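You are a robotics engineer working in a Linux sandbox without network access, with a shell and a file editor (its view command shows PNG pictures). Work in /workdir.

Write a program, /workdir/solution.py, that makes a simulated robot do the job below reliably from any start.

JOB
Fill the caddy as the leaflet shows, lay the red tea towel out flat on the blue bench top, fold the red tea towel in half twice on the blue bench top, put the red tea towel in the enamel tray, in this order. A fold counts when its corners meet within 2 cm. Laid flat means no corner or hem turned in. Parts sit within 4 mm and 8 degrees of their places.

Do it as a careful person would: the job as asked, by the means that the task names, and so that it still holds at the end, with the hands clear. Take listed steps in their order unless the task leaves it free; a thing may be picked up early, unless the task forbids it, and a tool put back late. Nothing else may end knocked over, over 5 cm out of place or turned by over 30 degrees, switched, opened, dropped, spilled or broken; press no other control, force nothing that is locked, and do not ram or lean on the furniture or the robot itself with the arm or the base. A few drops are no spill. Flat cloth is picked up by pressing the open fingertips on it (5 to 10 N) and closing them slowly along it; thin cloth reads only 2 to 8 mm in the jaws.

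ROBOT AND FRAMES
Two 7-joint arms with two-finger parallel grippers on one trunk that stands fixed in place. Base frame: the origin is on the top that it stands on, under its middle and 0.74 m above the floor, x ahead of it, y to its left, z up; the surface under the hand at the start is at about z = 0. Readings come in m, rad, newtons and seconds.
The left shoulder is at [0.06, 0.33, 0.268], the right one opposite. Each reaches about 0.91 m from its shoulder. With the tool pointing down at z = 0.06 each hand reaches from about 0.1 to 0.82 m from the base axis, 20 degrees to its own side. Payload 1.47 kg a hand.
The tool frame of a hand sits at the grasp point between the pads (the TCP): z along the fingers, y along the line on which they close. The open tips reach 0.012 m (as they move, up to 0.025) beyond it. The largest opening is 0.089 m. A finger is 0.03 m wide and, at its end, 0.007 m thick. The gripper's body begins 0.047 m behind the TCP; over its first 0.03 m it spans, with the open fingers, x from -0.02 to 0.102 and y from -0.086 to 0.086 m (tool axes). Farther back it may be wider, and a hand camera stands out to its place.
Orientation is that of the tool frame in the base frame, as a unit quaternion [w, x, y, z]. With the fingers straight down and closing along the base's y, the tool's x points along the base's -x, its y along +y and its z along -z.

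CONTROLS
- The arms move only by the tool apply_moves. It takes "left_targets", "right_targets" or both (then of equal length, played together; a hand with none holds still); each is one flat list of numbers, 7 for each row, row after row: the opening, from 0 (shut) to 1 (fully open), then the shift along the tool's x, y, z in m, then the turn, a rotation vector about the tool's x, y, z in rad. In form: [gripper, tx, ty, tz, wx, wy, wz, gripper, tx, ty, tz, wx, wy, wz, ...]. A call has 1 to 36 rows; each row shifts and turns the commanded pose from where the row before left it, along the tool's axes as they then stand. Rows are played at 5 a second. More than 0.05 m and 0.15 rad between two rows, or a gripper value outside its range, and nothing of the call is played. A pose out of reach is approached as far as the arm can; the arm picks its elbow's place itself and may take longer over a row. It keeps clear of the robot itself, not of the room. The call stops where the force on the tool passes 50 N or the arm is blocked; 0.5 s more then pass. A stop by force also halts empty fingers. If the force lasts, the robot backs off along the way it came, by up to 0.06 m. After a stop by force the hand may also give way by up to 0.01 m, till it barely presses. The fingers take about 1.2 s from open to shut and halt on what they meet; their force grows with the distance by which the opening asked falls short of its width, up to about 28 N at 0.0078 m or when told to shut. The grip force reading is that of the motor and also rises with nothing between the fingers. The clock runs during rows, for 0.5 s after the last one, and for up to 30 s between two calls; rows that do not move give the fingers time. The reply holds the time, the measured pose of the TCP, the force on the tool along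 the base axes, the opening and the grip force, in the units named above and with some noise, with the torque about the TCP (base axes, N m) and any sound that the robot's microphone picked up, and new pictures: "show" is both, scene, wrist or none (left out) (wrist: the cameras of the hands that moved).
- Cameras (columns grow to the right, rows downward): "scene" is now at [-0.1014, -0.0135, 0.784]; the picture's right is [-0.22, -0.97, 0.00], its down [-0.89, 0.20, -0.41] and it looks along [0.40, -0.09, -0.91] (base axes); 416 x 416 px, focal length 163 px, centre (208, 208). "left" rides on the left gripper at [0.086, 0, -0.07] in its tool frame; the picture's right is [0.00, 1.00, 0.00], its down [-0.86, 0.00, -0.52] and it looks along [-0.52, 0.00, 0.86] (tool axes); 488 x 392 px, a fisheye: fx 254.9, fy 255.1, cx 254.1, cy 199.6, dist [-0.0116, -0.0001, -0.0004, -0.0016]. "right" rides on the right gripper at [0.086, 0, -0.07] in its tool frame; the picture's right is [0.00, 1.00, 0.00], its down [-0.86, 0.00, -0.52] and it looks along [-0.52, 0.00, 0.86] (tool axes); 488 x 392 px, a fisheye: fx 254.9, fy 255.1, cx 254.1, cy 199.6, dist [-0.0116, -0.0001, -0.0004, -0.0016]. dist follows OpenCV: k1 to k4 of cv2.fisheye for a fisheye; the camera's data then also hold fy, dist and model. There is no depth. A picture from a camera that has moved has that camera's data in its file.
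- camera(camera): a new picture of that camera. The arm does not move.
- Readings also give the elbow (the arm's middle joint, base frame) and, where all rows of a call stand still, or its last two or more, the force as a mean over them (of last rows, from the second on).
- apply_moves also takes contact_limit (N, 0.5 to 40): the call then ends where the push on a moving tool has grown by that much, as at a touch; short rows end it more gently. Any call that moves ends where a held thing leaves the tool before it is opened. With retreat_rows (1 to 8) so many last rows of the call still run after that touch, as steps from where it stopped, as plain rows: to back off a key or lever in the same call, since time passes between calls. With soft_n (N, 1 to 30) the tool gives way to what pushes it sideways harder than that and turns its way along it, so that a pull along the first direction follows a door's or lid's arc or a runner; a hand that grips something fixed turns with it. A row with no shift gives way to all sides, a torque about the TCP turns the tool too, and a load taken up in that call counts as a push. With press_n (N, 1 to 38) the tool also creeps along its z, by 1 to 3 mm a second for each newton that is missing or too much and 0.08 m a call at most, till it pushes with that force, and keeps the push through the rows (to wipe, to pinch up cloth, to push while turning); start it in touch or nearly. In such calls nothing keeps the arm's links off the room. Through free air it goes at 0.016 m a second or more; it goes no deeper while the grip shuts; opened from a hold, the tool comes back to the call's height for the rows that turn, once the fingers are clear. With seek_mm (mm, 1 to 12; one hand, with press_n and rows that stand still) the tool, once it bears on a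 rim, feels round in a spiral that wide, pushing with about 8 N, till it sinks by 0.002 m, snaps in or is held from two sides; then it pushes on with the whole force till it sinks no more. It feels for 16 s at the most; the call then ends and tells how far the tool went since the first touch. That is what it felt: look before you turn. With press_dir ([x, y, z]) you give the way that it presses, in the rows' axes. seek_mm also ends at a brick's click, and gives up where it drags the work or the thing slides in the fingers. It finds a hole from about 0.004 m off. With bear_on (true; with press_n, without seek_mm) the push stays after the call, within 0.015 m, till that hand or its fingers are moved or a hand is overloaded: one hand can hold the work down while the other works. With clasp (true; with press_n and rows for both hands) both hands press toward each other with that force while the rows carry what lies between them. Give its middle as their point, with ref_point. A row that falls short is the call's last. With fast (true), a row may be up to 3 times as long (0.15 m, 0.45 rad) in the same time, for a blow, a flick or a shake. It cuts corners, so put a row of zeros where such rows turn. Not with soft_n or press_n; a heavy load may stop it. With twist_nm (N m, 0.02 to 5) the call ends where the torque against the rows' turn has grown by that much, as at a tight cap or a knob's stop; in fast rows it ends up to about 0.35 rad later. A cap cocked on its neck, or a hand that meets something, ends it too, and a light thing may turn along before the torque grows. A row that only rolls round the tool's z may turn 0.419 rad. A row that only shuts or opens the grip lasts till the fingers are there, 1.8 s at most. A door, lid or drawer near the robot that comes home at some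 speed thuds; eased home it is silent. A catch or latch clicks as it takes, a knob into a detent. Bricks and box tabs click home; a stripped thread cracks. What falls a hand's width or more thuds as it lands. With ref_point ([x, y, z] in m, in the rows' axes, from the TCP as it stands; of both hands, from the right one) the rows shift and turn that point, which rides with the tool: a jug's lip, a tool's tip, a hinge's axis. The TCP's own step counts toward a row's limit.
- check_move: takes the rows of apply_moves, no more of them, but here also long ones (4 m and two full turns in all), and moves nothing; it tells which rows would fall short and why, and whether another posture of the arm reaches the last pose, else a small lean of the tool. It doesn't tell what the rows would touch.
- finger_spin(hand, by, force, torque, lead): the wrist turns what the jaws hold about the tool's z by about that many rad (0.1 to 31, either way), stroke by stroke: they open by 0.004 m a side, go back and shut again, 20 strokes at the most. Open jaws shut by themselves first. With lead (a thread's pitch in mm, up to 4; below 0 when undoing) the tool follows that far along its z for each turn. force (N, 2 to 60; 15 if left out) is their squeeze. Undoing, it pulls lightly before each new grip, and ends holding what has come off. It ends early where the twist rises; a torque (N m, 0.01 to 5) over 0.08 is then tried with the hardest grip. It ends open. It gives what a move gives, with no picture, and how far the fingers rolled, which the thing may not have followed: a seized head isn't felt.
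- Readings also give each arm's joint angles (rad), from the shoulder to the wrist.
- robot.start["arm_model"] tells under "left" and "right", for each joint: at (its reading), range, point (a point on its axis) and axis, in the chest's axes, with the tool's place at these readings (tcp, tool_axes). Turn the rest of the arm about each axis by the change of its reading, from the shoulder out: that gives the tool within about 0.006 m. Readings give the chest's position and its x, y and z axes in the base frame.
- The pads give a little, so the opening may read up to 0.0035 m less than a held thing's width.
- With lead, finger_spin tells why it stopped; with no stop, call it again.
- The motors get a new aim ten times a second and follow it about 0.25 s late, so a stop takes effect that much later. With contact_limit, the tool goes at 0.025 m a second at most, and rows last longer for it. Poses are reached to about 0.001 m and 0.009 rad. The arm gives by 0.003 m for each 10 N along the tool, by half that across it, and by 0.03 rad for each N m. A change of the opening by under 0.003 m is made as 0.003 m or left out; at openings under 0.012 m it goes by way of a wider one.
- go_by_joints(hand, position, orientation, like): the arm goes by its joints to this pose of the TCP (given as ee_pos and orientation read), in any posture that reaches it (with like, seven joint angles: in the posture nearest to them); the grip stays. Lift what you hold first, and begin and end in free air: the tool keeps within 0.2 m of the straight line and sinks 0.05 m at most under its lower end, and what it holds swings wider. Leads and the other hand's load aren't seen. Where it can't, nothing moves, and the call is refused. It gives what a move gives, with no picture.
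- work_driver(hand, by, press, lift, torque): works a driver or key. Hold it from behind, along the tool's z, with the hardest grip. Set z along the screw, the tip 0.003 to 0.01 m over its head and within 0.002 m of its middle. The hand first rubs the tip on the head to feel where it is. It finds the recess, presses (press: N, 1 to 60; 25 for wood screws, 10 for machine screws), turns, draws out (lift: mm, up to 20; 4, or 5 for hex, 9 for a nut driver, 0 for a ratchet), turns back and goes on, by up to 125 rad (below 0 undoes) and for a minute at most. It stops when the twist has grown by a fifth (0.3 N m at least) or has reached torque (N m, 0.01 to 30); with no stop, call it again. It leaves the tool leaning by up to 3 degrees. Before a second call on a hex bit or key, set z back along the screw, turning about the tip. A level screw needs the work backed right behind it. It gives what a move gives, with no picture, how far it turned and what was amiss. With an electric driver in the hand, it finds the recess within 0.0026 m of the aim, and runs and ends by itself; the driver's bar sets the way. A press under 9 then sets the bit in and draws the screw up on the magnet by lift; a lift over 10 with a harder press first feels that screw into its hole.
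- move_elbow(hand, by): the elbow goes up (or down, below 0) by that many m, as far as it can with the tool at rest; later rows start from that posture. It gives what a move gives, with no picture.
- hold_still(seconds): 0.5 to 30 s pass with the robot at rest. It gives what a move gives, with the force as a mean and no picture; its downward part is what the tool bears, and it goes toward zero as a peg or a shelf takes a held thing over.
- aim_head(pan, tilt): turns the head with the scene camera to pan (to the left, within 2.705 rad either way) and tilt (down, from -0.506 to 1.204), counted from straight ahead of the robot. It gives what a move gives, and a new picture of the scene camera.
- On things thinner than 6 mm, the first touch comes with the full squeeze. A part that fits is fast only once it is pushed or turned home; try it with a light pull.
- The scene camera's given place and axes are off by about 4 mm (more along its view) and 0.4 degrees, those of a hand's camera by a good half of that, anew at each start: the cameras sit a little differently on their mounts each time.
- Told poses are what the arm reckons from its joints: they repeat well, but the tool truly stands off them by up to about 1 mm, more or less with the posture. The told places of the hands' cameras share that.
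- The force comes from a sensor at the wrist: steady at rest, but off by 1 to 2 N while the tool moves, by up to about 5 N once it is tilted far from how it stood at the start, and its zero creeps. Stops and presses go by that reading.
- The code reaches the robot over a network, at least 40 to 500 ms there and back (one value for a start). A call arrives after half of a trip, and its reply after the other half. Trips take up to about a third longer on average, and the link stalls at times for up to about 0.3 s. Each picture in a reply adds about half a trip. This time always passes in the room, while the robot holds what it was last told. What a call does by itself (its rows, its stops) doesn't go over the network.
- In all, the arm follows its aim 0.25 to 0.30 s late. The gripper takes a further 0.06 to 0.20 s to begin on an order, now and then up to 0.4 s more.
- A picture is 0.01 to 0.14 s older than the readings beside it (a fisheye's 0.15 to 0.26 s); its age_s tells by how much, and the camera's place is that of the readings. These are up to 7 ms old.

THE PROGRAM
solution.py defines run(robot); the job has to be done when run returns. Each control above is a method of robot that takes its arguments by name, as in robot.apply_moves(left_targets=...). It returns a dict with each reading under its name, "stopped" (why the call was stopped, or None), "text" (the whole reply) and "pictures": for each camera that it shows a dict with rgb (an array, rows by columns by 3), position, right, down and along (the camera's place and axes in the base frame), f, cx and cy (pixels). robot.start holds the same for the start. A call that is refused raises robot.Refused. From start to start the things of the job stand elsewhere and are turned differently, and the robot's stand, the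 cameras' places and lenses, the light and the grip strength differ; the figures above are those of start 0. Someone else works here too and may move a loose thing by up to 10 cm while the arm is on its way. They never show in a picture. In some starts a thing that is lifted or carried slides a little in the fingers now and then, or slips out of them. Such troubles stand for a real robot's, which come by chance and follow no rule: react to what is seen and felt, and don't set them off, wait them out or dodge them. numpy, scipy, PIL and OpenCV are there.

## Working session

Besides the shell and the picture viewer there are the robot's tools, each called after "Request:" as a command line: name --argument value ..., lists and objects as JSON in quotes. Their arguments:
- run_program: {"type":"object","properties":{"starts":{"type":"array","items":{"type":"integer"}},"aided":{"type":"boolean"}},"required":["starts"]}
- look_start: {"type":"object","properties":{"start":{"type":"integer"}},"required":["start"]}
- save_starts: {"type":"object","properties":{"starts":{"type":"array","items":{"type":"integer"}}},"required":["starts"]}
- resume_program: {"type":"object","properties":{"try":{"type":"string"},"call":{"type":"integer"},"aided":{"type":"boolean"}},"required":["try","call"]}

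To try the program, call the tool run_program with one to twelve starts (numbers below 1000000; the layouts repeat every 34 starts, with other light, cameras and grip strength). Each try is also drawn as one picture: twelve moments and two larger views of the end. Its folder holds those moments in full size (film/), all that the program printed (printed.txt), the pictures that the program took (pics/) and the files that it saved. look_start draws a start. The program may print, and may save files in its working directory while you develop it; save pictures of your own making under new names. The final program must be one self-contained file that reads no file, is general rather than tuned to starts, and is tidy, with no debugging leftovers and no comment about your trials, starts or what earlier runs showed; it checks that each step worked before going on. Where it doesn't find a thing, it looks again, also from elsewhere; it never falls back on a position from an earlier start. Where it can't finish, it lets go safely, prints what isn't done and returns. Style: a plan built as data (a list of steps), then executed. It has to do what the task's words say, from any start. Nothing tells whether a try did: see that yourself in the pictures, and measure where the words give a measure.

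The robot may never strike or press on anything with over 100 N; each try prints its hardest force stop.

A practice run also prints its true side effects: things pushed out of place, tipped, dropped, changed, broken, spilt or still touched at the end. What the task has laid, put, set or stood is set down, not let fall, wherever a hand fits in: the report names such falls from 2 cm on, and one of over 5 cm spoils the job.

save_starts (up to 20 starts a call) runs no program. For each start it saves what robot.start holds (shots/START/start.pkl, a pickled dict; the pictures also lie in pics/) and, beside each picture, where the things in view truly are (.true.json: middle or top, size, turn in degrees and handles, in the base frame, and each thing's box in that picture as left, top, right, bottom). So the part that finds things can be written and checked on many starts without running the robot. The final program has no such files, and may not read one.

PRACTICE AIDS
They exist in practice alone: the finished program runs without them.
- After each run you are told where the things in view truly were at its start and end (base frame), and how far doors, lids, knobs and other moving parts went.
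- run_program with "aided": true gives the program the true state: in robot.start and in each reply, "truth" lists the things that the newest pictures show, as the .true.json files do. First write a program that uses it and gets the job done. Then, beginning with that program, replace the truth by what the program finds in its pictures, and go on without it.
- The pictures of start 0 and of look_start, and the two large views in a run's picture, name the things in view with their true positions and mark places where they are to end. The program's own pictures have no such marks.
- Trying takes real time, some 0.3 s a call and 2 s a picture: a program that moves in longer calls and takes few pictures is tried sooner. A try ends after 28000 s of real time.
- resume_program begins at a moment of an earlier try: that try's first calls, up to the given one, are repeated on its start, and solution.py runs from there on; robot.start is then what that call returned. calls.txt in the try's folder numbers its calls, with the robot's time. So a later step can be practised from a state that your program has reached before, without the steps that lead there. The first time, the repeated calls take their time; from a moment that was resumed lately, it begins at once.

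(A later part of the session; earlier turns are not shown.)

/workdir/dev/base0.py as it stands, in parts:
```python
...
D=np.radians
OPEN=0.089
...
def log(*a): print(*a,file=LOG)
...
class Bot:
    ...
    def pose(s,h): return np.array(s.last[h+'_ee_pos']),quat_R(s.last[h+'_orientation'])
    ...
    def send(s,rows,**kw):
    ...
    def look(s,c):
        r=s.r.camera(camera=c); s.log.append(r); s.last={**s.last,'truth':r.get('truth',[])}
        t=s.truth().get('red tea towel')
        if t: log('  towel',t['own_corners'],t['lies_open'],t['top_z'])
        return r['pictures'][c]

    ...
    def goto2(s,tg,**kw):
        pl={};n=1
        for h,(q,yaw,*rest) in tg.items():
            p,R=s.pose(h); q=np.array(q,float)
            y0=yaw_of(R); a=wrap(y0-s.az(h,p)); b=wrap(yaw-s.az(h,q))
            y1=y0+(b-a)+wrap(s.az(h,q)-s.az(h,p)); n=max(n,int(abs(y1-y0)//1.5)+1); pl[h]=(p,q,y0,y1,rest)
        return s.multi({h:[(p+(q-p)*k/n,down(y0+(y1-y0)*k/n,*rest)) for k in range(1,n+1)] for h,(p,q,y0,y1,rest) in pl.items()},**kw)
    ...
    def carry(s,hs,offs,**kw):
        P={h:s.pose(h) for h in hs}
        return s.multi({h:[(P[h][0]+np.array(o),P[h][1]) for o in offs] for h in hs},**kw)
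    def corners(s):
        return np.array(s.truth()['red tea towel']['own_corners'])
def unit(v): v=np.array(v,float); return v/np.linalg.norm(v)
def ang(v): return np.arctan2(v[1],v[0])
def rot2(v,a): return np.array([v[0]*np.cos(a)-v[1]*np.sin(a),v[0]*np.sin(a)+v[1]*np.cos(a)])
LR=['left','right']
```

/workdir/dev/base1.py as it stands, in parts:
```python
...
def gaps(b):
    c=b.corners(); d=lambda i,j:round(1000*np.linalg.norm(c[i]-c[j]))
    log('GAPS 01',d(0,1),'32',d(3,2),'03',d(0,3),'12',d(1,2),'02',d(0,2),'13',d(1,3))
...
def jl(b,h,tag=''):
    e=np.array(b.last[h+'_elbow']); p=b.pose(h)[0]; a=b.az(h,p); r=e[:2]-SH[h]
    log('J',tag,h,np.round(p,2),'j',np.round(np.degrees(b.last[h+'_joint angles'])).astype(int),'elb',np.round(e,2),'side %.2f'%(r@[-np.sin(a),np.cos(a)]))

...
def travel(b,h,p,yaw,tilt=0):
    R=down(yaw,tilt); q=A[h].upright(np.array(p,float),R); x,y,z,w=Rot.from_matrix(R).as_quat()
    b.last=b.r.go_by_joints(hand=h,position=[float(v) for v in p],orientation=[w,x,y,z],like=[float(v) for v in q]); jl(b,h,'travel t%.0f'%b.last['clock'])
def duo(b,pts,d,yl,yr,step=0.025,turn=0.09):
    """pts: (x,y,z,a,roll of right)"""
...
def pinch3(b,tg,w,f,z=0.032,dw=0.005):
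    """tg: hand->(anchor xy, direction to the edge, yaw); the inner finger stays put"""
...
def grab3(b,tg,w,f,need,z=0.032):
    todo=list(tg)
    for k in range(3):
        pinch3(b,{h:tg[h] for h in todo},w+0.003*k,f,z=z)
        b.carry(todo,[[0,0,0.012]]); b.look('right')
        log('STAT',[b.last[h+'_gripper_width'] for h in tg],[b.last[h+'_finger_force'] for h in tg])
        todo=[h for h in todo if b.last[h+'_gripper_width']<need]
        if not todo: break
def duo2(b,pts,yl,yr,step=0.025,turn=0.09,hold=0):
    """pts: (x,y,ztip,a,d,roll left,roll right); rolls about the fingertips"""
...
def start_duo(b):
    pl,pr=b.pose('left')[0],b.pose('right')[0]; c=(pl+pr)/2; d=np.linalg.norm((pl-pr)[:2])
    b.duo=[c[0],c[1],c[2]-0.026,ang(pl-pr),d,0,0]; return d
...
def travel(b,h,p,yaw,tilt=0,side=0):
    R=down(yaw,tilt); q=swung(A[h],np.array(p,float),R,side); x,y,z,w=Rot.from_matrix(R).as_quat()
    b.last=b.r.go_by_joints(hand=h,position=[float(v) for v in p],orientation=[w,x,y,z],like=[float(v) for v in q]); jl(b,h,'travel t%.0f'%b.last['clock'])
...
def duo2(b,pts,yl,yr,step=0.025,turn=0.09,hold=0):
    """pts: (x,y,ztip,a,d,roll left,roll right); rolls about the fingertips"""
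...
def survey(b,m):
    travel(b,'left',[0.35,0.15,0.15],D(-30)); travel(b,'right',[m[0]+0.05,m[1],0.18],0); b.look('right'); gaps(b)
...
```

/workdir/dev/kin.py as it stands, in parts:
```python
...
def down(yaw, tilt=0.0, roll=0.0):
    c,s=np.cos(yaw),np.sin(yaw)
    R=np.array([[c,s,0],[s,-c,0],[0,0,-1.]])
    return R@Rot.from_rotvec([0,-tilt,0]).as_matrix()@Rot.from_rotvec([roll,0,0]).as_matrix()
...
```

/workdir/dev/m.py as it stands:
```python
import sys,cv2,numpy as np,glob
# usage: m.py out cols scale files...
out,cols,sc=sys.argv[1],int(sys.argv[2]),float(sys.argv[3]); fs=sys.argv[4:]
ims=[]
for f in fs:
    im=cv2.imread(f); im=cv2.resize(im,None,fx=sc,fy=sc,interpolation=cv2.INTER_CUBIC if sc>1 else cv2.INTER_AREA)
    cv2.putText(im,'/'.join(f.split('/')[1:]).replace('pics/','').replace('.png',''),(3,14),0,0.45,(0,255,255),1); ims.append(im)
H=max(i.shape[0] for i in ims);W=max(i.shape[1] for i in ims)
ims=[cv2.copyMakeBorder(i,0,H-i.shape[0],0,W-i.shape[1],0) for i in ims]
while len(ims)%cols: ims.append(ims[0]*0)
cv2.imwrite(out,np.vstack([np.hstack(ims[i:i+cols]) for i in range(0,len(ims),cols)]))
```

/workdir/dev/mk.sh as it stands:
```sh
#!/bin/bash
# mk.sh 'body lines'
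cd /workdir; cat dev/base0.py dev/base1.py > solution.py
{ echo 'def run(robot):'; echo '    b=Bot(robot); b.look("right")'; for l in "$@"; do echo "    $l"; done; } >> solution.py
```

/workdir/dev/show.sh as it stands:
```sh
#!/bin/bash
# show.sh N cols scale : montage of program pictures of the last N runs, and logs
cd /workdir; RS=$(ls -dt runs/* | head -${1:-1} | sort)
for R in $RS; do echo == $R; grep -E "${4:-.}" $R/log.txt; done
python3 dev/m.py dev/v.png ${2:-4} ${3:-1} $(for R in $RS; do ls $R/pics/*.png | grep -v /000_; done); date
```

```bash
cd /workdir && dev/show.sh 1 4 0.9 'STAT|GAPS|>>|^J  |towel'
```

```text
== runs/030_start29
  towel [[0.529, -0.076, 0.001], [0.219, -0.081, 0.001], [0.212, -0.533, 0.001], [0.523, -0.529, 0.001]] 0.97 0.006
  towel [[0.529, -0.075, 0.001], [0.218, -0.086, 0.001], [0.215, -0.501, 0.001], [0.53, -0.489, 0.001]] 0.9 0.029
STAT [0.0022, 0.0022] [27.7, 28.1]
STAT left 202 213 diff -10 | right 210 204 diff 7
  >> the right upper arm leant on something, up to 5 N
J  left [ 0.28 -0.11  0.26] j [ 46   4  19 107  -1  69 -25] elb [0.1  0.27 0.56] side 0.01
J  right [ 0.28 -0.37  0.26] j [-140   67  149  150  -28   93  115] elb [-0.11 -0.51  0.42] side -0.21
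  towel [[0.295, -0.402, 0.027], [0.279, -0.092, 0.022], [0.256, -0.084, 0.026], [0.265, -0.393, 0.03]] 0.08 0.252
GAPS 01 310 32 309 03 31 12 25 02 320 13 301
J  left [ 0.52 -0.11  0.03] j [ 36  46  10  83  -9  51 -41] elb [0.25 0.18 0.43] side 0.02
J  right [ 0.52 -0.37  0.03] j [-64  35  59 127 -46  43 118] elb [ 0.18 -0.48  0.49] side -0.14
  towel [[0.345, -0.405, 0.001], [0.313, -0.093, 0.001], [0.308, -0.082, 0.003], [0.318, -0.393, 0.001]] 0.49 0.024
  towel [[0.344, -0.404, 0.001], [0.313, -0.093, 0.001], [0.308, -0.082, 0.003], [0.317, -0.393, 0.001]] 0.51 0.019
GAPS 01 313 32 311 03 29 12 12 02 324 13 300
  towel [[0.355, -0.38, 0.001], [0.315, -0.094, 0.001], [0.31, -0.084, 0.003], [0.335, -0.366, 0.013]] 0.47 0.025
STAT [0.0022, 0.0033] [27.9, 11.5]
  towel [[0.317, -0.356, 0.001], [0.314, -0.094, 0.001], [0.303, -0.101, 0.002], [0.31, -0.327, 0.001]] 0.43 0.033
STAT [0.0041, 0.0033] [28.5, 12.1]
STAT left 129 133 diff -4 | right 122 104 diff 17
J  left [ 0.29 -0.1   0.19] j [  51    5   11  118   -1   57 -118] elb [0.1  0.26 0.56] side 0.00
J  right [ 0.47 -0.1   0.19] j [-50  36  92 119 -40  68  59] elb [ 0.21 -0.43  0.51] side -0.16
  towel [[0.272, -0.087, 0.028], [0.277, -0.084, 0.024], [0.257, -0.072, 0.047], [0.276, -0.114, 0.056]] 0.09 0.192
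GAPS 01 7 32 47 03 39 12 33 02 28 13 44
J  left [ 0.29 -0.27  0.04] j [  62   47    9   81   -8   53 -107] elb [0.17 0.1  0.43] side 0.02
J  right [ 0.47 -0.27  0.04] j [-69  43  76 136 -59  50  50] elb [ 0.18 -0.5   0.48] side -0.19
  towel [[0.27, -0.135, 0.001], [0.285, -0.128, 0.005], [0.26, -0.147, 0.001], [0.27, -0.19, 0.001]] 0.25 0.043
  towel [[0.27, -0.134, 0.001], [0.285, -0.128, 0.005], [0.259, -0.147, 0.001], [0.27, -0.19, 0.001]] 0.27 0.04
GAPS 01 17 32 44 03 56 12 32 02 17 13 64
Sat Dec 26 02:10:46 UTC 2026
```

View /workdir/dev/v.png

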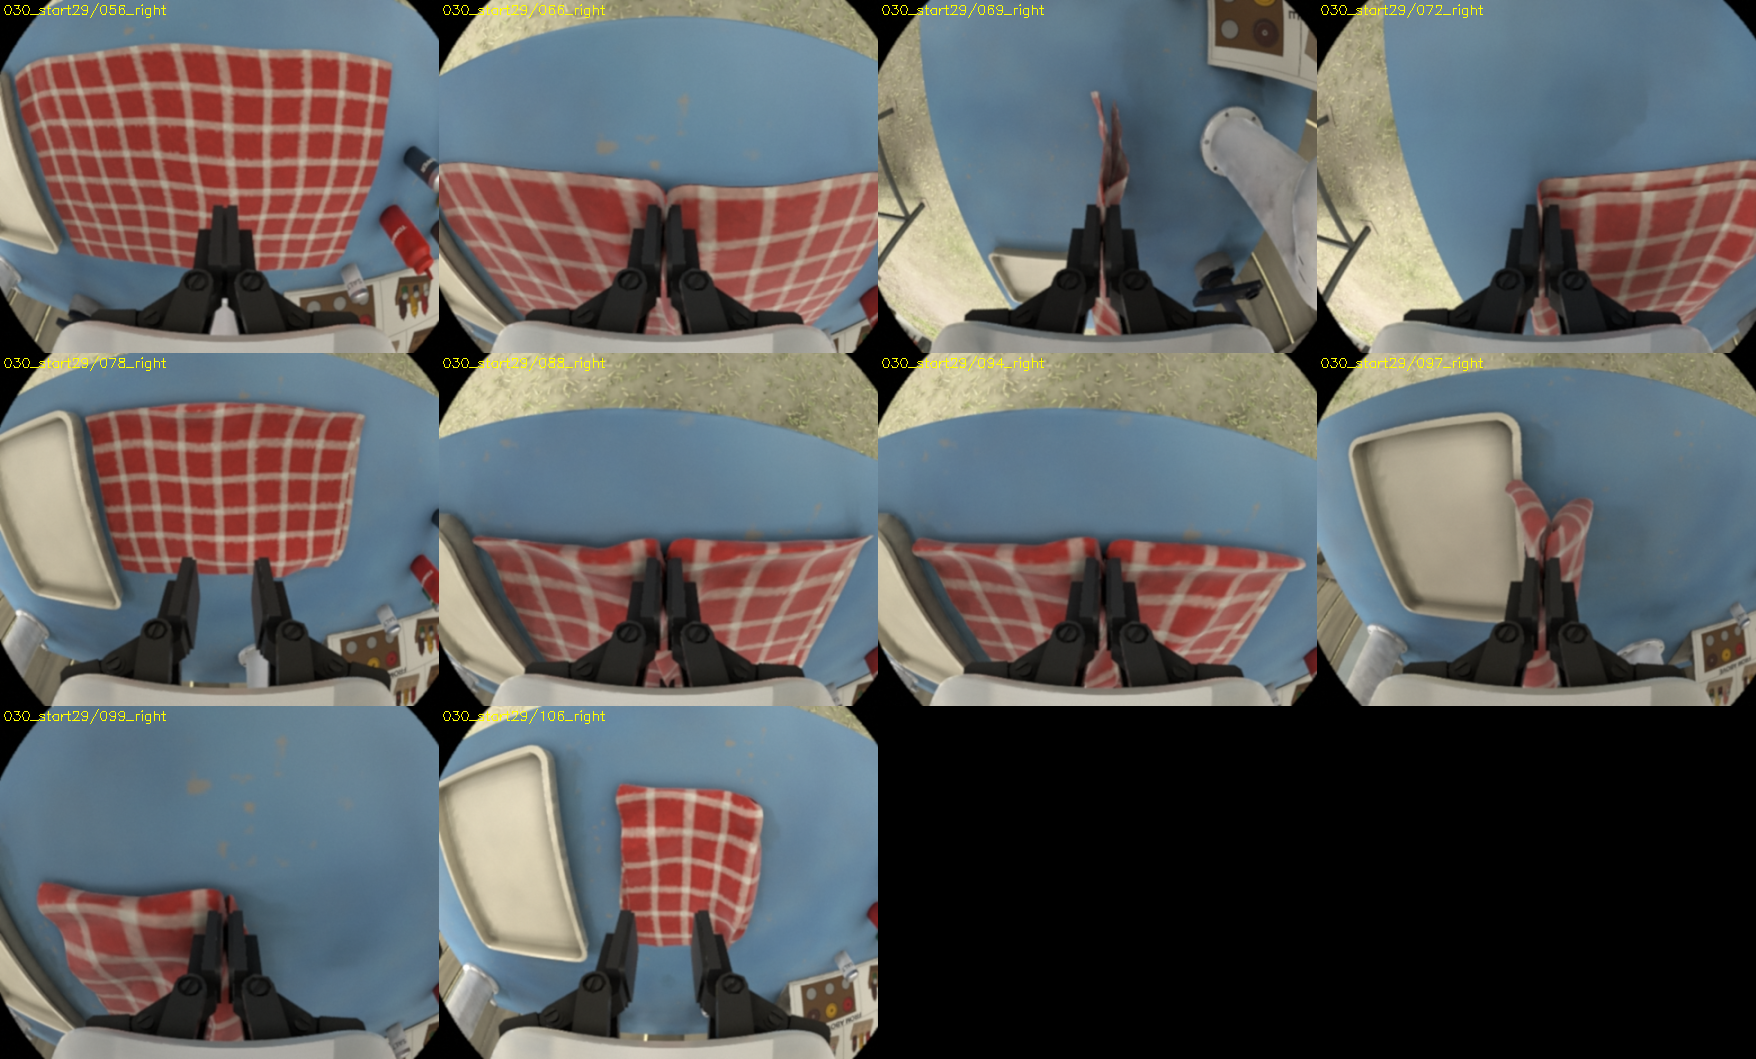

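```bash
cd /workdir && cat >> dev/base1.py <<'EOF'
def spread(b,n,w=0.055,f=8,w0=0,hs=LR):
    rows={}; ws=[w0]*5+list(np.linspace(max(0.015,w0+0.006),w,8))+[w]
    for h in hs:
        R=b.pose(h)[1]; b.grip[h]=w/OPEN
        rows[h]=[[x/OPEN,*(R.T@np.array([*(n*(x-px)/2),0])),0,0,0] for px,x in zip([w0]+ws,ws)]
    b.send(rows,press_n=f); b.carry(hs,[[0,0,0.04]])
def upright(b,h):
    b.last=b.r.move_elbow(hand=h,by=0.3); jl(b,h,'elbow')
def fold_back(b,m,e,T,d,Y,z0,rho=D(-40),short=0.004,zl=0.004,f2=8):
    n=rot2(e,np.pi/2); a=ang(e)
    at=lambda s,z,r:(*(m-s*n),z,a,d,r,r)
    duo2(b,[at(T+0.13,z0,0),at(T+0.05,0.065,rho),at(T+short-0.003,0.022+zl,rho)],*Y,step=0.015); b.look('right')
    duo2(b,[at(T+short,0.008+zl,rho),at(T+short,0.004+zl,0)],*Y,step=0.01); b.look('right')
    spread(b,n,f=f2); b.look('right'); gaps(b)
def op1(b,w=0.038,f=10,T=0.06,ins=0.022,xl=0.285,pull=0.005,**kw):
    c=b.corners()[:,:2]; e=unit(c[0]-c[1]); n=rot2(e,np.pi/2); a=ang(e)
    tg={'left':(c[0]-ins*e-T*n,n,a+np.pi),'right':(c[1]+ins*e-T*n,n,a)}
    for h in LR: travel(b,h,[*tg[h][0],0.12],tg[h][2])
    grab3(b,tg,w,f,0.001); d=start_duo(b)+pull
    L=0.45-T; y=-0.245; q=D(90); Y=(np.pi,0)
    duo2(b,[(0.39,-0.17,0.11,D(25),d,0,0),(0.39,-0.2,0.23,D(60),d,0,0),(0.36,-0.23,0.37,q,d,D(10),0),(xl,y,L+0.03,q,d,D(15),0)],*Y,hold=5); b.look('right')
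    duo2(b,[(xl,y,L+0.008,q,d,D(15),0),(xl+0.035,y,L-0.012,q,d,D(15),0),(xl+0.10,y,L-0.06,q,d,D(10),0),(xl+0.29,y,L-0.245,q,d,0,0)],*Y,step=0.015); upright(b,'right'); b.look('right')
    c=b.corners()[:,:2]
    fold_back(b,(c[3]+c[2])/2,unit(c[3]-c[2]),T,d-pull/2,Y,L-0.26,**kw)
    survey(b,[0.4,y])
EOF
dev/mk.sh "op1(b)"
```

```text
(no output)
```

Request:
resume_program --try "runs/016_start29" --call 41 --aided true

```text
start 29: the program ran to its end; ended at 116 s after 23 calls; force stops 0; side effects: none; picture: runs/031_start29/film.png
truly, at the start (base frame, m): sauce caddy middle [0.47, -0.767, 0.017], turned 97.0 degrees; tomato sauce bottle middle [0.312, -0.599, 0.065], turned 175.0 degrees; mustard bottle middle [0.34, -0.731, 0.065], turned 67.0 degrees; relish bottle middle [0.268, -0.766, 0.065], turned -162.0 degrees; salt pot middle [0.19, -0.567, 0.035], turned 131.0 degrees; pepper pot middle [0.412, -0.597, 0.035], turned -53.0 degrees; herb pot middle [0.237, -0.688, 0.035], turned -180.0 degrees; red tea towel middle [0.381, -0.293, 0.003], its own corners [[0.452, -0.25, 0.002], [0.188, -0.098, 0.004], [0.37, -0.319, 0.002], [0.569, -0.489, 0.004]], 72% lying open; blue bench top top [0.24, -0.3, 0.0], turned 90.0 degrees; towel tray top [0.395, 0.045, 0.004], turned 90.0 degrees; enamel tray middle [0.395, 0.045, 0.015], turned 90.0 degrees; leaflet middle [0.049, -0.667, 0.133], turned 92.0 degrees
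truly, at the end (base frame, m): sauce caddy middle [0.47, -0.767, 0.017], turned 97.0 degrees; tomato sauce bottle middle [0.312, -0.599, 0.065], turned 175.0 degrees; mustard bottle middle [0.34, -0.731, 0.065], turned 67.0 degrees; relish bottle middle [0.268, -0.766, 0.065], turned -162.0 degrees; salt pot middle [0.19, -0.567, 0.035], turned 131.0 degrees; pepper pot middle [0.412, -0.597, 0.035], turned -53.0 degrees; herb pot middle [0.237, -0.688, 0.035], turned -180.0 degrees; red tea towel middle [0.395, -0.254, 0.004], its own corners [[0.304, -0.097, 0.002], [0.327, -0.347, 0.002], [0.293, -0.403, 0.001], [0.288, -0.099, 0.001]], 51% lying open; blue bench top top [0.24, -0.3, 0.0], turned 90.0 degrees; towel tray top [0.395, 0.045, 0.004], turned 90.0 degrees; enamel tray middle [0.395, 0.045, 0.015], turned 90.0 degrees
```

```bash
cd /workdir && dev/show.sh 1 4 0.9 'STAT|GAPS|>>|^J  |^J elb|towel'
```

```text
== runs/031_start29
  towel [[0.529, -0.076, 0.001], [0.219, -0.081, 0.001], [0.212, -0.533, 0.001], [0.523, -0.529, 0.001]] 0.97 0.006
  towel [[0.534, -0.104, 0.01], [0.235, -0.108, 0.001], [0.206, -0.527, 0.001], [0.519, -0.527, 0.001]] 0.94 0.021
STAT [0.0015, 0.0019] [28.1, 28.0]
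J  left [ 0.28 -0.11  0.44] j [ 65   1   6  82 -14  92 -20] elb [0.08 0.28 0.56] side -0.01
J  right [ 0.29 -0.38  0.45] j [ 48 -51 -25 113 -21 114 -67] elb [-0.06 -0.49  0.49] side -0.18
  towel [[0.255, -0.081, 0.415], [0.261, -0.388, 0.401], [0.298, -0.411, 0.027], [0.272, -0.101, 0.032]] 0.11 0.432
J  left [ 0.58 -0.11  0.17] j [ 43  47  -5  58   3  75 -51] elb [0.24 0.16 0.43] side -0.01
J  right [ 0.58 -0.38  0.17] j [ 115  -29 -111  110  -30   63  -74] elb [ 0.17 -0.45  0.52] side -0.11
J elbow right [ 0.58 -0.38  0.17] j [ 151  -14 -155  111   -7   57  -91] elb [ 0.17 -0.37  0.54] side -0.03
  towel [[0.547, -0.082, 0.147], [0.556, -0.385, 0.12], [0.315, -0.409, 0.001], [0.288, -0.102, 0.001]] 0.66 0.157
J  left [ 0.37 -0.12  0.05] j [ 40  48   5  81  26  81 -52] elb [0.25 0.17 0.43] side 0.06
J  right [ 0.39 -0.38  0.05] j [ 140  -30 -143  119  -21   79  -83] elb [ 0.22 -0.42  0.5 ] side -0.06
  towel [[0.326, -0.093, 0.046], [0.344, -0.396, 0.032], [0.315, -0.409, 0.001], [0.288, -0.101, 0.001]] 0.5 0.046
J  left [ 0.35 -0.12  0.03] j [ 63  28  -7 114   6  39 -32] elb [0.15 0.17 0.5 ] side -0.01
J  right [ 0.38 -0.38  0.03] j [ 124    4 -133  159    8   25 -111] elb [ 0.1  -0.32  0.56] side 0.02
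  towel [[0.321, -0.09, 0.009], [0.349, -0.392, 0.017], [0.315, -0.409, 0.001], [0.291, -0.1, 0.001]] 0.51 0.022
  towel [[0.304, -0.098, 0.002], [0.299, -0.405, 0.004], [0.287, -0.41, 0.001], [0.288, -0.1, 0.001]] 0.52 0.023
GAPS 01 307 32 310 03 16 12 13 02 312 13 305
  towel [[0.304, -0.097, 0.002], [0.327, -0.347, 0.002], [0.293, -0.403, 0.001], [0.288, -0.099, 0.001]] 0.51 0.03
GAPS 01 251 32 304 03 16 12 66 02 306 13 251
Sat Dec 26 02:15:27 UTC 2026
```

View /workdir/dev/v.png

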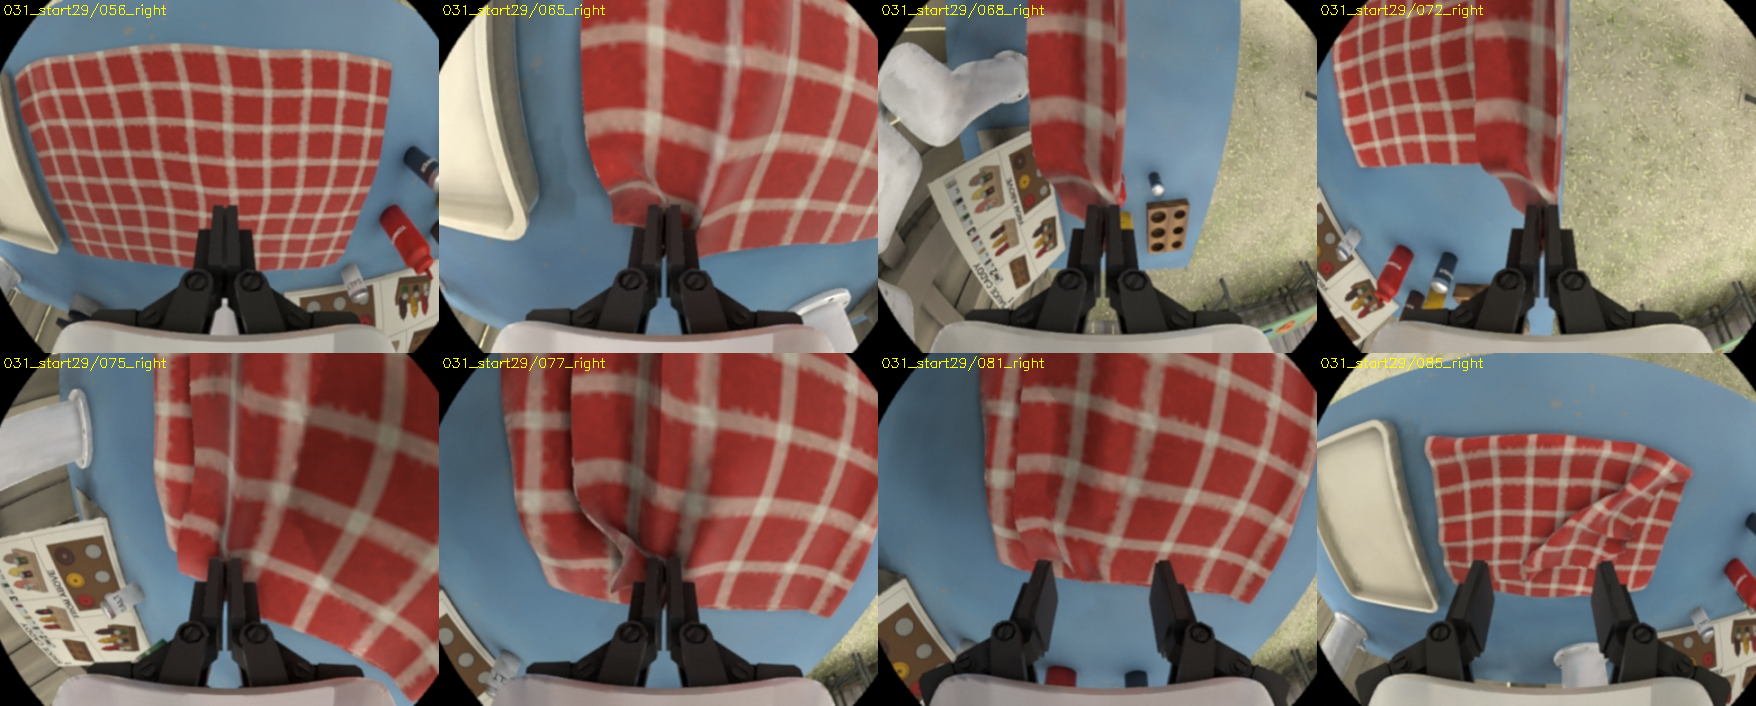

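```bash
cd /workdir && cat >> dev/base1.py <<'EOF'
def statE(b,trials,ins=0.022):
    first=True
    for T,w,f,*kw in trials:
        c=b.corners()[:,:2]; e=unit(c[0]-c[1]); n=rot2(e,np.pi/2); a=ang(e)
        tg={'left':(c[0]-ins*e-T*n,n,a+np.pi),'right':(c[1]+ins*e-T*n,n,a)}
        if first:
            for h in LR: travel(b,h,[*tg[h][0],0.12],tg[h][2])
            first=False
        pinch3(b,tg,w,f,*kw); b.carry(LR,[[0,0,0.012]]); W={h:(1000*b.last[h+'_gripper_width'],b.last[h+'_finger_force']) for h in LR}
        c2=b.corners()[:,:2] if b.look('right') else 0
        spread(b,n,w=w+0.012); b.last['truth']=b.r.camera(camera='scene')['truth']; b.look('right'); c3=b.corners()[:,:2]
        log('STAT T%.0f w%.0f f%.0f'%(T*1000,w*1000,f),kw,' | '.join('w %.1f F %2.0f in %3.0f side %3.0f far %3.0f; back %3.0f %3.0f len %.0f'%(*W[h],-1000*(c2-c)[i]@n,1000*(c2-c)[i]@e*sg,1000*(c2-c)[j]@n,-1000*(c3-c)[i]@n,1000*(c3-c)[i]@e*sg,1000*np.linalg.norm(c3[i]-c3[j])) for h,i,j,sg in(('left',0,3,-1),('right',1,2,1))))
EOF
dev/mk.sh "statE(b,[(T,w,10) for w in (0.038,0.032,0.045) for T in (0.052,0.046,0.058,0.064,0.07)])"
```

```text
(no output)
```

Request:
resume_program --try "runs/016_start29" --call 41 --aided true

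```text
start 29: the program ran to its end; ended at 242 s after 138 calls; force stops 0; side effects: none; picture: runs/032_start29/film.png
truly, at the start (base frame, m): sauce caddy middle [0.47, -0.767, 0.017], turned 97.0 degrees; tomato sauce bottle middle [0.312, -0.599, 0.065], turned 175.0 degrees; mustard bottle middle [0.34, -0.731, 0.065], turned 67.0 degrees; relish bottle middle [0.268, -0.766, 0.065], turned -162.0 degrees; salt pot middle [0.19, -0.567, 0.035], turned 131.0 degrees; pepper pot middle [0.412, -0.597, 0.035], turned -53.0 degrees; herb pot middle [0.237, -0.688, 0.035], turned -180.0 degrees; red tea towel middle [0.381, -0.293, 0.003], its own corners [[0.452, -0.25, 0.002], [0.188, -0.098, 0.004], [0.37, -0.319, 0.002], [0.569, -0.489, 0.004]], 72% lying open; blue bench top top [0.24, -0.3, 0.0], turned 90.0 degrees; towel tray top [0.395, 0.045, 0.004], turned 90.0 degrees; enamel tray middle [0.395, 0.045, 0.015], turned 90.0 degrees; leaflet middle [0.049, -0.667, 0.133], turned 92.0 degrees
truly, at the end (base frame, m): tomato sauce bottle middle [0.312, -0.599, 0.065], turned 175.0 degrees; mustard bottle middle [0.34, -0.731, 0.065], turned 67.0 degrees; relish bottle middle [0.268, -0.766, 0.065], turned -162.0 degrees; herb pot middle [0.237, -0.688, 0.035], turned -180.0 degrees; red tea towel middle [0.37, -0.305, 0.001], its own corners [[0.543, -0.089, 0.001], [0.232, -0.078, 0.002], [0.199, -0.517, 0.001], [0.514, -0.528, 0.001]], 98% lying open; blue bench top top [0.24, -0.3, 0.0], turned 90.0 degrees; towel tray top [0.398, 0.06, 0.004], turned 88.0 degrees; enamel tray middle [0.398, 0.06, 0.015], turned 88.0 degrees
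```

```bash
cd /workdir && R=$(ls -dt runs/* | head -1); grep STAT $R/log.txt; python3 dev/m.py dev/v.png 8 0.5 $(ls $R/pics/*right.png | tail -30)
```

```text
STAT T52 w38 f10 [] w 2.2 F 28 in  37 side  -0 far   0; back   6  -3 len 447 | w 2.2 F 28 in  36 side   0 far   0; back   3   2 len 449
STAT T46 w38 f10 [] w 2.2 F 28 in  30 side   0 far   0; back  -1  -1 len 448 | w 2.2 F 28 in  31 side   1 far   1; back   0   0 len 448
STAT T58 w38 f10 [] w 1.5 F 28 in  43 side  -2 far   0; back  10  -3 len 438 | w 2.2 F 12 in  31 side   7 far   7; back   1  12 len 441
STAT T64 w38 f10 [] w 2.2 F 26 in  34 side  -1 far   0; back  -1  -1 len 439 | w 2.2 F 28 in  30 side  -3 far   0; back  -7  -4 len 448
STAT T70 w38 f10 [] w 1.9 F 28 in  39 side  -4 far   0; back   4  -3 len 436 | w 2.2 F 28 in  38 side  -4 far   0; back   3  -2 len 445
STAT T52 w32 f10 [] w 0.0 F  0 in  14 side   4 far   0; back   4   4 len 431 | w 1.9 F  4 in  23 side   7 far   0; back  -0   6 len 445
STAT T46 w32 f10 [] w 2.2 F  6 in  32 side  -3 far   0; back  -4  -3 len 436 | w 3.0 F  3 in  31 side  -3 far   0; back  -5  -3 len 450
STAT T58 w32 f10 [] w 2.2 F 28 in  39 side  -1 far   0; back   7  -2 len 428 | w 1.9 F 28 in  26 side  -0 far   0; back  -3   1 len 452
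STAT T64 w32 f10 [] w 1.5 F 10 in  30 side  -4 far  -0; back -16   3 len 444 | w 3.0 F 12 in  32 side  -1 far   1; back  -4   1 len 454
STAT T70 w32 f10 [] w 2.2 F 12 in  42 side  -2 far  -0; back   5  -3 len 439 | w 1.9 F 28 in  26 side  10 far   3; back  -1   4 len 452
STAT T52 w45 f10 [] w 3.0 F 14 in  43 side  -1 far   0; back   3  -0 len 436 | w 0.0 F 20 in  15 side   3 far   0; back   6   2 len 447
STAT T46 w45 f10 [] w 3.0 F 12 in  30 side   0 far   0; back   1   1 len 435 | w 3.0 F 12 in  33 side   5 far   0; back  -1   1 len 448
STAT T58 w45 f10 [] w 3.0 F 28 in  43 side   0 far  -0; back  -7  -1 len 442 | w 3.0 F 13 in  42 side  -2 far   2; back   9  -4 len 436
STAT T64 w45 f10 [] w 2.2 F 28 in  32 side  -3 far   0; back  -2  -1 len 444 | w 3.0 F 12 in  31 side  -0 far   0; back  -4  -1 len 440
STAT T70 w45 f10 [] w 2.2 F 27 in  39 side   0 far   0; back   4  -0 len 440 | w 2.2 F 28 in  38 side  -1 far   0; back   0  -1 len 440
```

View /workdir/dev/v.png

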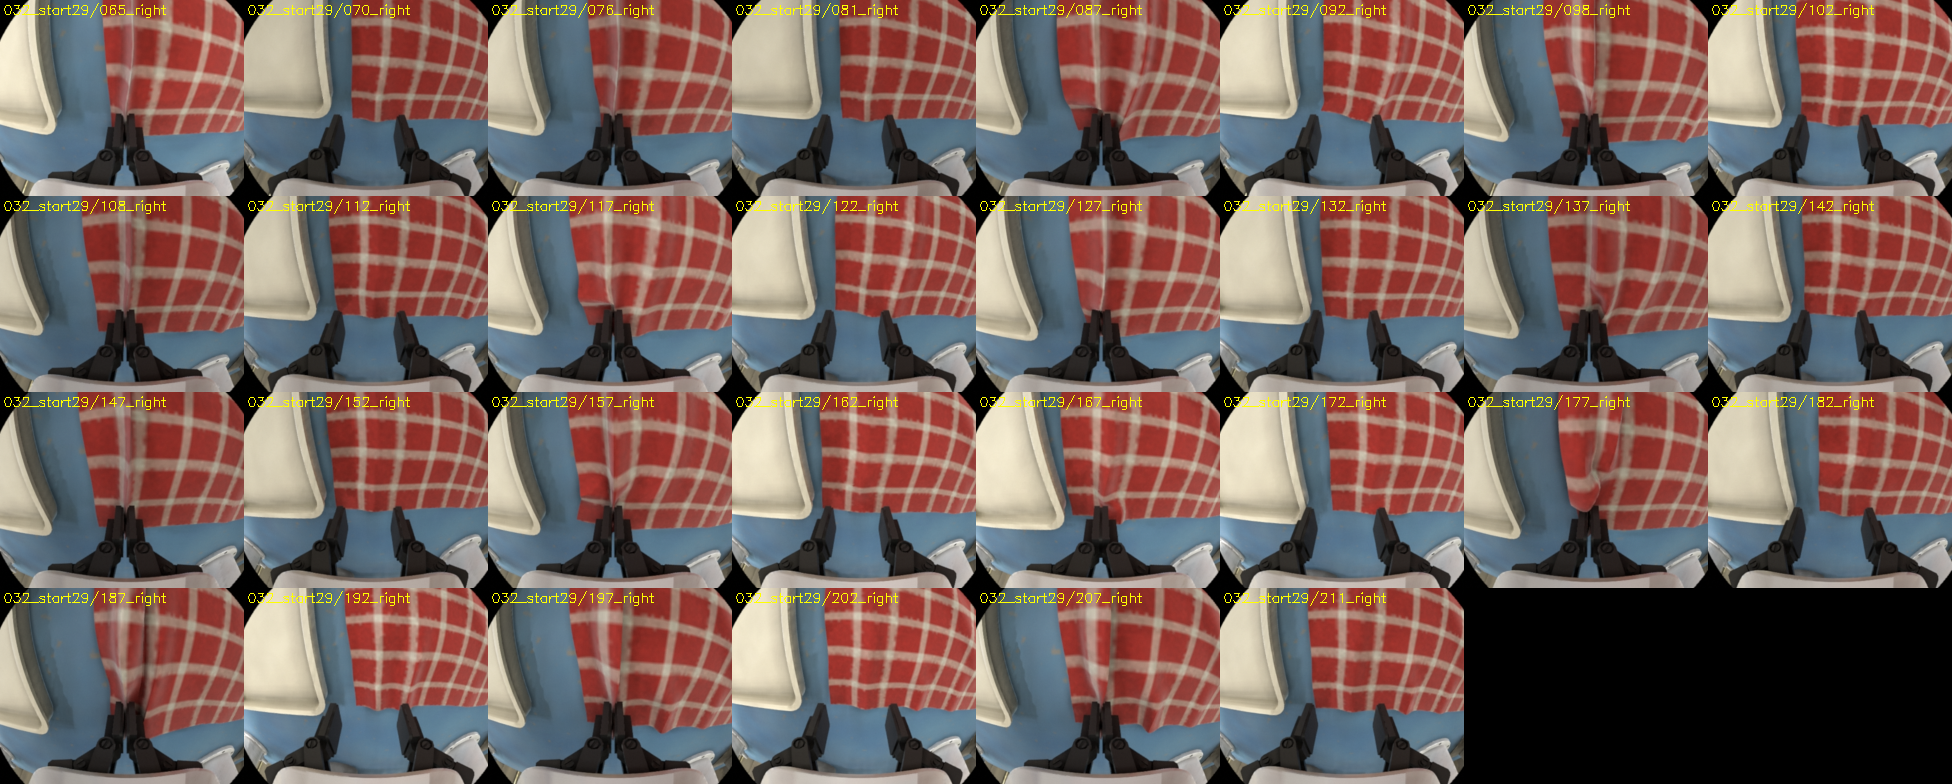

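```bash
cd /workdir && cat >> dev/base1.py <<'EOF'
def survey(b,m):
    b.carry(LR,[[0,0,0.06]])
    travel(b,'left',[0.35,0.15,0.15],D(-30)); travel(b,'right',[m[0]+0.05,m[1],0.18],0); b.look('right'); gaps(b)
def fold_back(b,m,e,T,d,Y,z0,rho=D(-35),short=0.002,zl=0.004,f2=8,wo=0.042):
    n=rot2(e,np.pi/2); a=ang(e)
    at=lambda s,z,r:(*(m-s*n),z,a,d,r,r)
    duo2(b,[at(T+0.11,z0,0),at(T+0.045,0.06,rho),at(T+short-0.002,0.02+zl,rho)],*Y,step=0.015); b.look('right')
    duo2(b,[at(T+short,0.008+zl,rho),at(T+short,0.005+zl,0)],*Y,step=0.01); b.look('right')
    spread(b,n,f=f2,w=wo); b.look('right'); gaps(b)
def turn(b,p,q,y0,y1,f=6,w=0.085):
    h='right'; b.grip[h]=w/OPEN
    b.goto2({h:([*p,0.06],y0)}); b.goto2({h:([*p,0.025],y0)},step=0.02)
    n=int(max(abs(y1-y0)/0.07,np.linalg.norm(q-p)/0.008))+1; rows=[[w/OPEN]+[0]*6]*6
    for k in range(n): rows=rows+[[w/OPEN,*(down(y0+(y1-y0)*k/n).T@np.array([*(q-p),0])/n),0,0,-(y1-y0)/n]]
    b.send({h:rows},press_n=f); b.carry([h],[[0,0,0.12]]); b.look(h); gaps(b)
def op2(b,w=0.04,f=12,T=0.047,ins=0.022,d0=0.165,xl=0.33,pull=0.003,**kw):
    c=b.corners()[:,:2]; k1=(c[0]+c[3])/2; k2=(c[1]+c[2])/2; n=unit(k1-k2); e=rot2(n,-np.pi/2); a=ang(e)
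    tg={'left':(k1+(ins+d0)*e-T*n,n,a),'right':(k1+ins*e-T*n,n,a+np.pi)}
    travel(b,'right',[tg['right'][0][0],tg['right'][0][1]-0.05,0.12],tg['right'][2]); travel(b,'left',[tg['left'][0][0],tg['left'][0][1]+0.05,0.12],tg['left'][2])
    grab3(b,tg,w,f,0.003,z=0.036); d=start_duo(b)+pull; x0,y,_,a=b.duo[:4]
    L=0.31-T; q=D(90); Y=(0,np.pi)
    duo2(b,[(x0+0.05,y,0.13,q,d,0,0),(x0+0.1,y,L+0.01,q,d,0,0),(xl,y,L+0.03,q,d,0,0)],*Y,hold=5); b.look('right'); gaps(b)
    duo2(b,[(xl,y,L+0.008,q,d,0,0),(xl+0.035,y,L-0.012,q,d,0,0),(xl+0.10,y,L-0.06,q,d,0,0),(xl+0.22,y,L-0.175,q,d,0,0)],*Y,step=0.015); b.look('right'); b.look('left')
    c=b.corners()[:,:2]; e=np.array([0,1.])
    fold_back(b,(c[1]+c[2])/2+(ins+d0/2)*e,e,T,d-pull/2,Y,L-0.18,zl=0.008,**kw)
    survey(b,[0.42,y])
EOF
dev/mk.sh "op1(b,T=0.047)" "c=b.corners()[:,:2]; p=c.mean(0)+[0.11,0]; turn(b,p,np.array([0.41,-0.24]),D(-45),D(45))" "op2(b)"
```

```text
(no output)
```

Request:
resume_program --try "runs/016_start29" --call 41 --aided true

```text
start 29: the program ran to its end; ended at 170 s after 52 calls; force stops 0; side effects: none; picture: runs/033_start29/film.png
truly, at the start (base frame, m): sauce caddy middle [0.47, -0.767, 0.017], turned 97.0 degrees; tomato sauce bottle middle [0.312, -0.599, 0.065], turned 175.0 degrees; mustard bottle middle [0.34, -0.731, 0.065], turned 67.0 degrees; relish bottle middle [0.268, -0.766, 0.065], turned -162.0 degrees; salt pot middle [0.19, -0.567, 0.035], turned 131.0 degrees; pepper pot middle [0.412, -0.597, 0.035], turned -53.0 degrees; herb pot middle [0.237, -0.688, 0.035], turned -180.0 degrees; red tea towel middle [0.381, -0.293, 0.003], its own corners [[0.452, -0.25, 0.002], [0.188, -0.098, 0.004], [0.37, -0.319, 0.002], [0.569, -0.489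, 0.004]], 72% lying open; blue bench top top [0.24, -0.3, 0.0], turned 90.0 degrees; towel tray top [0.395, 0.045, 0.004], turned 90.0 degrees; enamel tray middle [0.395, 0.045, 0.015], turned 90.0 degrees; leaflet middle [0.049, -0.667, 0.133], turned 92.0 degrees
truly, at the end (base frame, m): sauce caddy middle [0.47, -0.767, 0.017], turned 97.0 degrees; tomato sauce bottle middle [0.312, -0.599, 0.065], turned 175.0 degrees; mustard bottle middle [0.34, -0.731, 0.065], turned 67.0 degrees; relish bottle middle [0.268, -0.766, 0.065], turned -162.0 degrees; salt pot middle [0.19, -0.567, 0.035], turned 131.0 degrees; pepper pot middle [0.412, -0.597, 0.035], turned -53.0 degrees; herb pot middle [0.237, -0.688, 0.035], turned -180.0 degrees; red tea towel middle [0.426, -0.246, 0.005], its own corners [[0.364, -0.353, 0.004], [0.351, -0.339, 0.001], [0.343, -0.362, 0.004], [0.365, -0.339, 0.004]], 27% lying open; blue bench top top [0.24, -0.3, 0.0], turned 90.0 degrees; towel tray top [0.395, 0.045, 0.004], turned 90.0 degrees; enamel tray middle [0.395, 0.045, 0.015], turned 90.0 degrees
```

```bash
cd /workdir && dev/show.sh 1 5 0.8 'STAT|GAPS|>>|towel'
```

```text
== runs/033_start29
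  towel [[0.529, -0.076, 0.001], [0.219, -0.081, 0.001], [0.212, -0.533, 0.001], [0.523, -0.529, 0.001]] 0.97 0.006
  towel [[0.523, -0.11, 0.001], [0.219, -0.113, 0.001], [0.211, -0.532, 0.001], [0.522, -0.528, 0.001]] 0.93 0.019
STAT [0.0022, 0.0019] [28.1, 27.9]
  towel [[0.281, -0.094, 0.418], [0.28, -0.402, 0.417], [0.29, -0.401, 0.023], [0.272, -0.092, 0.027]] 0.07 0.445
  towel [[0.568, -0.096, 0.145], [0.566, -0.404, 0.143], [0.299, -0.396, 0.001], [0.282, -0.09, 0.001]] 0.66 0.17
  towel [[0.316, -0.095, 0.019], [0.333, -0.399, 0.012], [0.299, -0.396, 0.001], [0.282, -0.09, 0.001]] 0.48 0.036
  towel [[0.318, -0.094, 0.003], [0.335, -0.4, 0.003], [0.296, -0.395, 0.001], [0.283, -0.089, 0.001]] 0.49 0.022
  towel [[0.284, -0.094, 0.003], [0.315, -0.392, 0.003], [0.296, -0.396, 0.001], [0.283, -0.089, 0.001]] 0.5 0.022
GAPS 01 300 32 307 03 5 12 20 02 302 13 305
  towel [[0.284, -0.094, 0.003], [0.315, -0.392, 0.003], [0.296, -0.396, 0.001], [0.283, -0.089, 0.001]] 0.5 0.022
GAPS 01 300 32 307 03 5 12 20 02 302 13 305
  towel [[0.249, -0.342, 0.003], [0.549, -0.349, 0.003], [0.546, -0.392, 0.001], [0.245, -0.341, 0.001]] 0.51 0.023
GAPS 01 300 32 305 03 5 12 43 02 301 13 304
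  towel [[0.286, -0.347, 0.004], [0.552, -0.349, 0.003], [0.551, -0.391, 0.001], [0.281, -0.344, 0.001]] 0.47 0.025
STAT [0.003, 0.0044] [4.5, 27.7]
  towel [[0.323, -0.347, 0.284], [0.337, -0.336, 0.025], [0.316, -0.359, 0.028], [0.321, -0.345, 0.279]] 0.08 0.309
GAPS 01 260 32 251 03 6 12 31 02 256 13 255
  towel [[0.542, -0.346, 0.078], [0.355, -0.34, 0.001], [0.349, -0.365, 0.004], [0.542, -0.346, 0.072]] 0.36 0.103
  towel [[0.542, -0.346, 0.078], [0.355, -0.34, 0.001], [0.349, -0.365, 0.004], [0.542, -0.346, 0.072]] 0.36 0.103
  >> left hand out of reach, approached as far as the arm can: row 11 (row 11: the arm is stretched; short by 0.005 m and 0.052 rad)
  towel [[0.442, -0.351, 0.056], [0.354, -0.34, 0.001], [0.348, -0.364, 0.005], [0.439, -0.352, 0.05]] 0.3 0.078
  towel [[0.394, -0.352, 0.006], [0.354, -0.339, 0.001], [0.346, -0.363, 0.004], [0.39, -0.35, 0.003]] 0.27 0.029
  towel [[0.364, -0.353, 0.004], [0.351, -0.339, 0.001], [0.343, -0.362, 0.004], [0.365, -0.339, 0.004]] 0.27 0.025
GAPS 01 19 32 32 03 14 12 25 02 23 13 14
  towel [[0.364, -0.353, 0.004], [0.351, -0.339, 0.001], [0.343, -0.362, 0.004], [0.365, -0.339, 0.004]] 0.27 0.025
GAPS 01 19 32 32 03 14 12 25 02 23 13 14
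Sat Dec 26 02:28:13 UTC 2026
```

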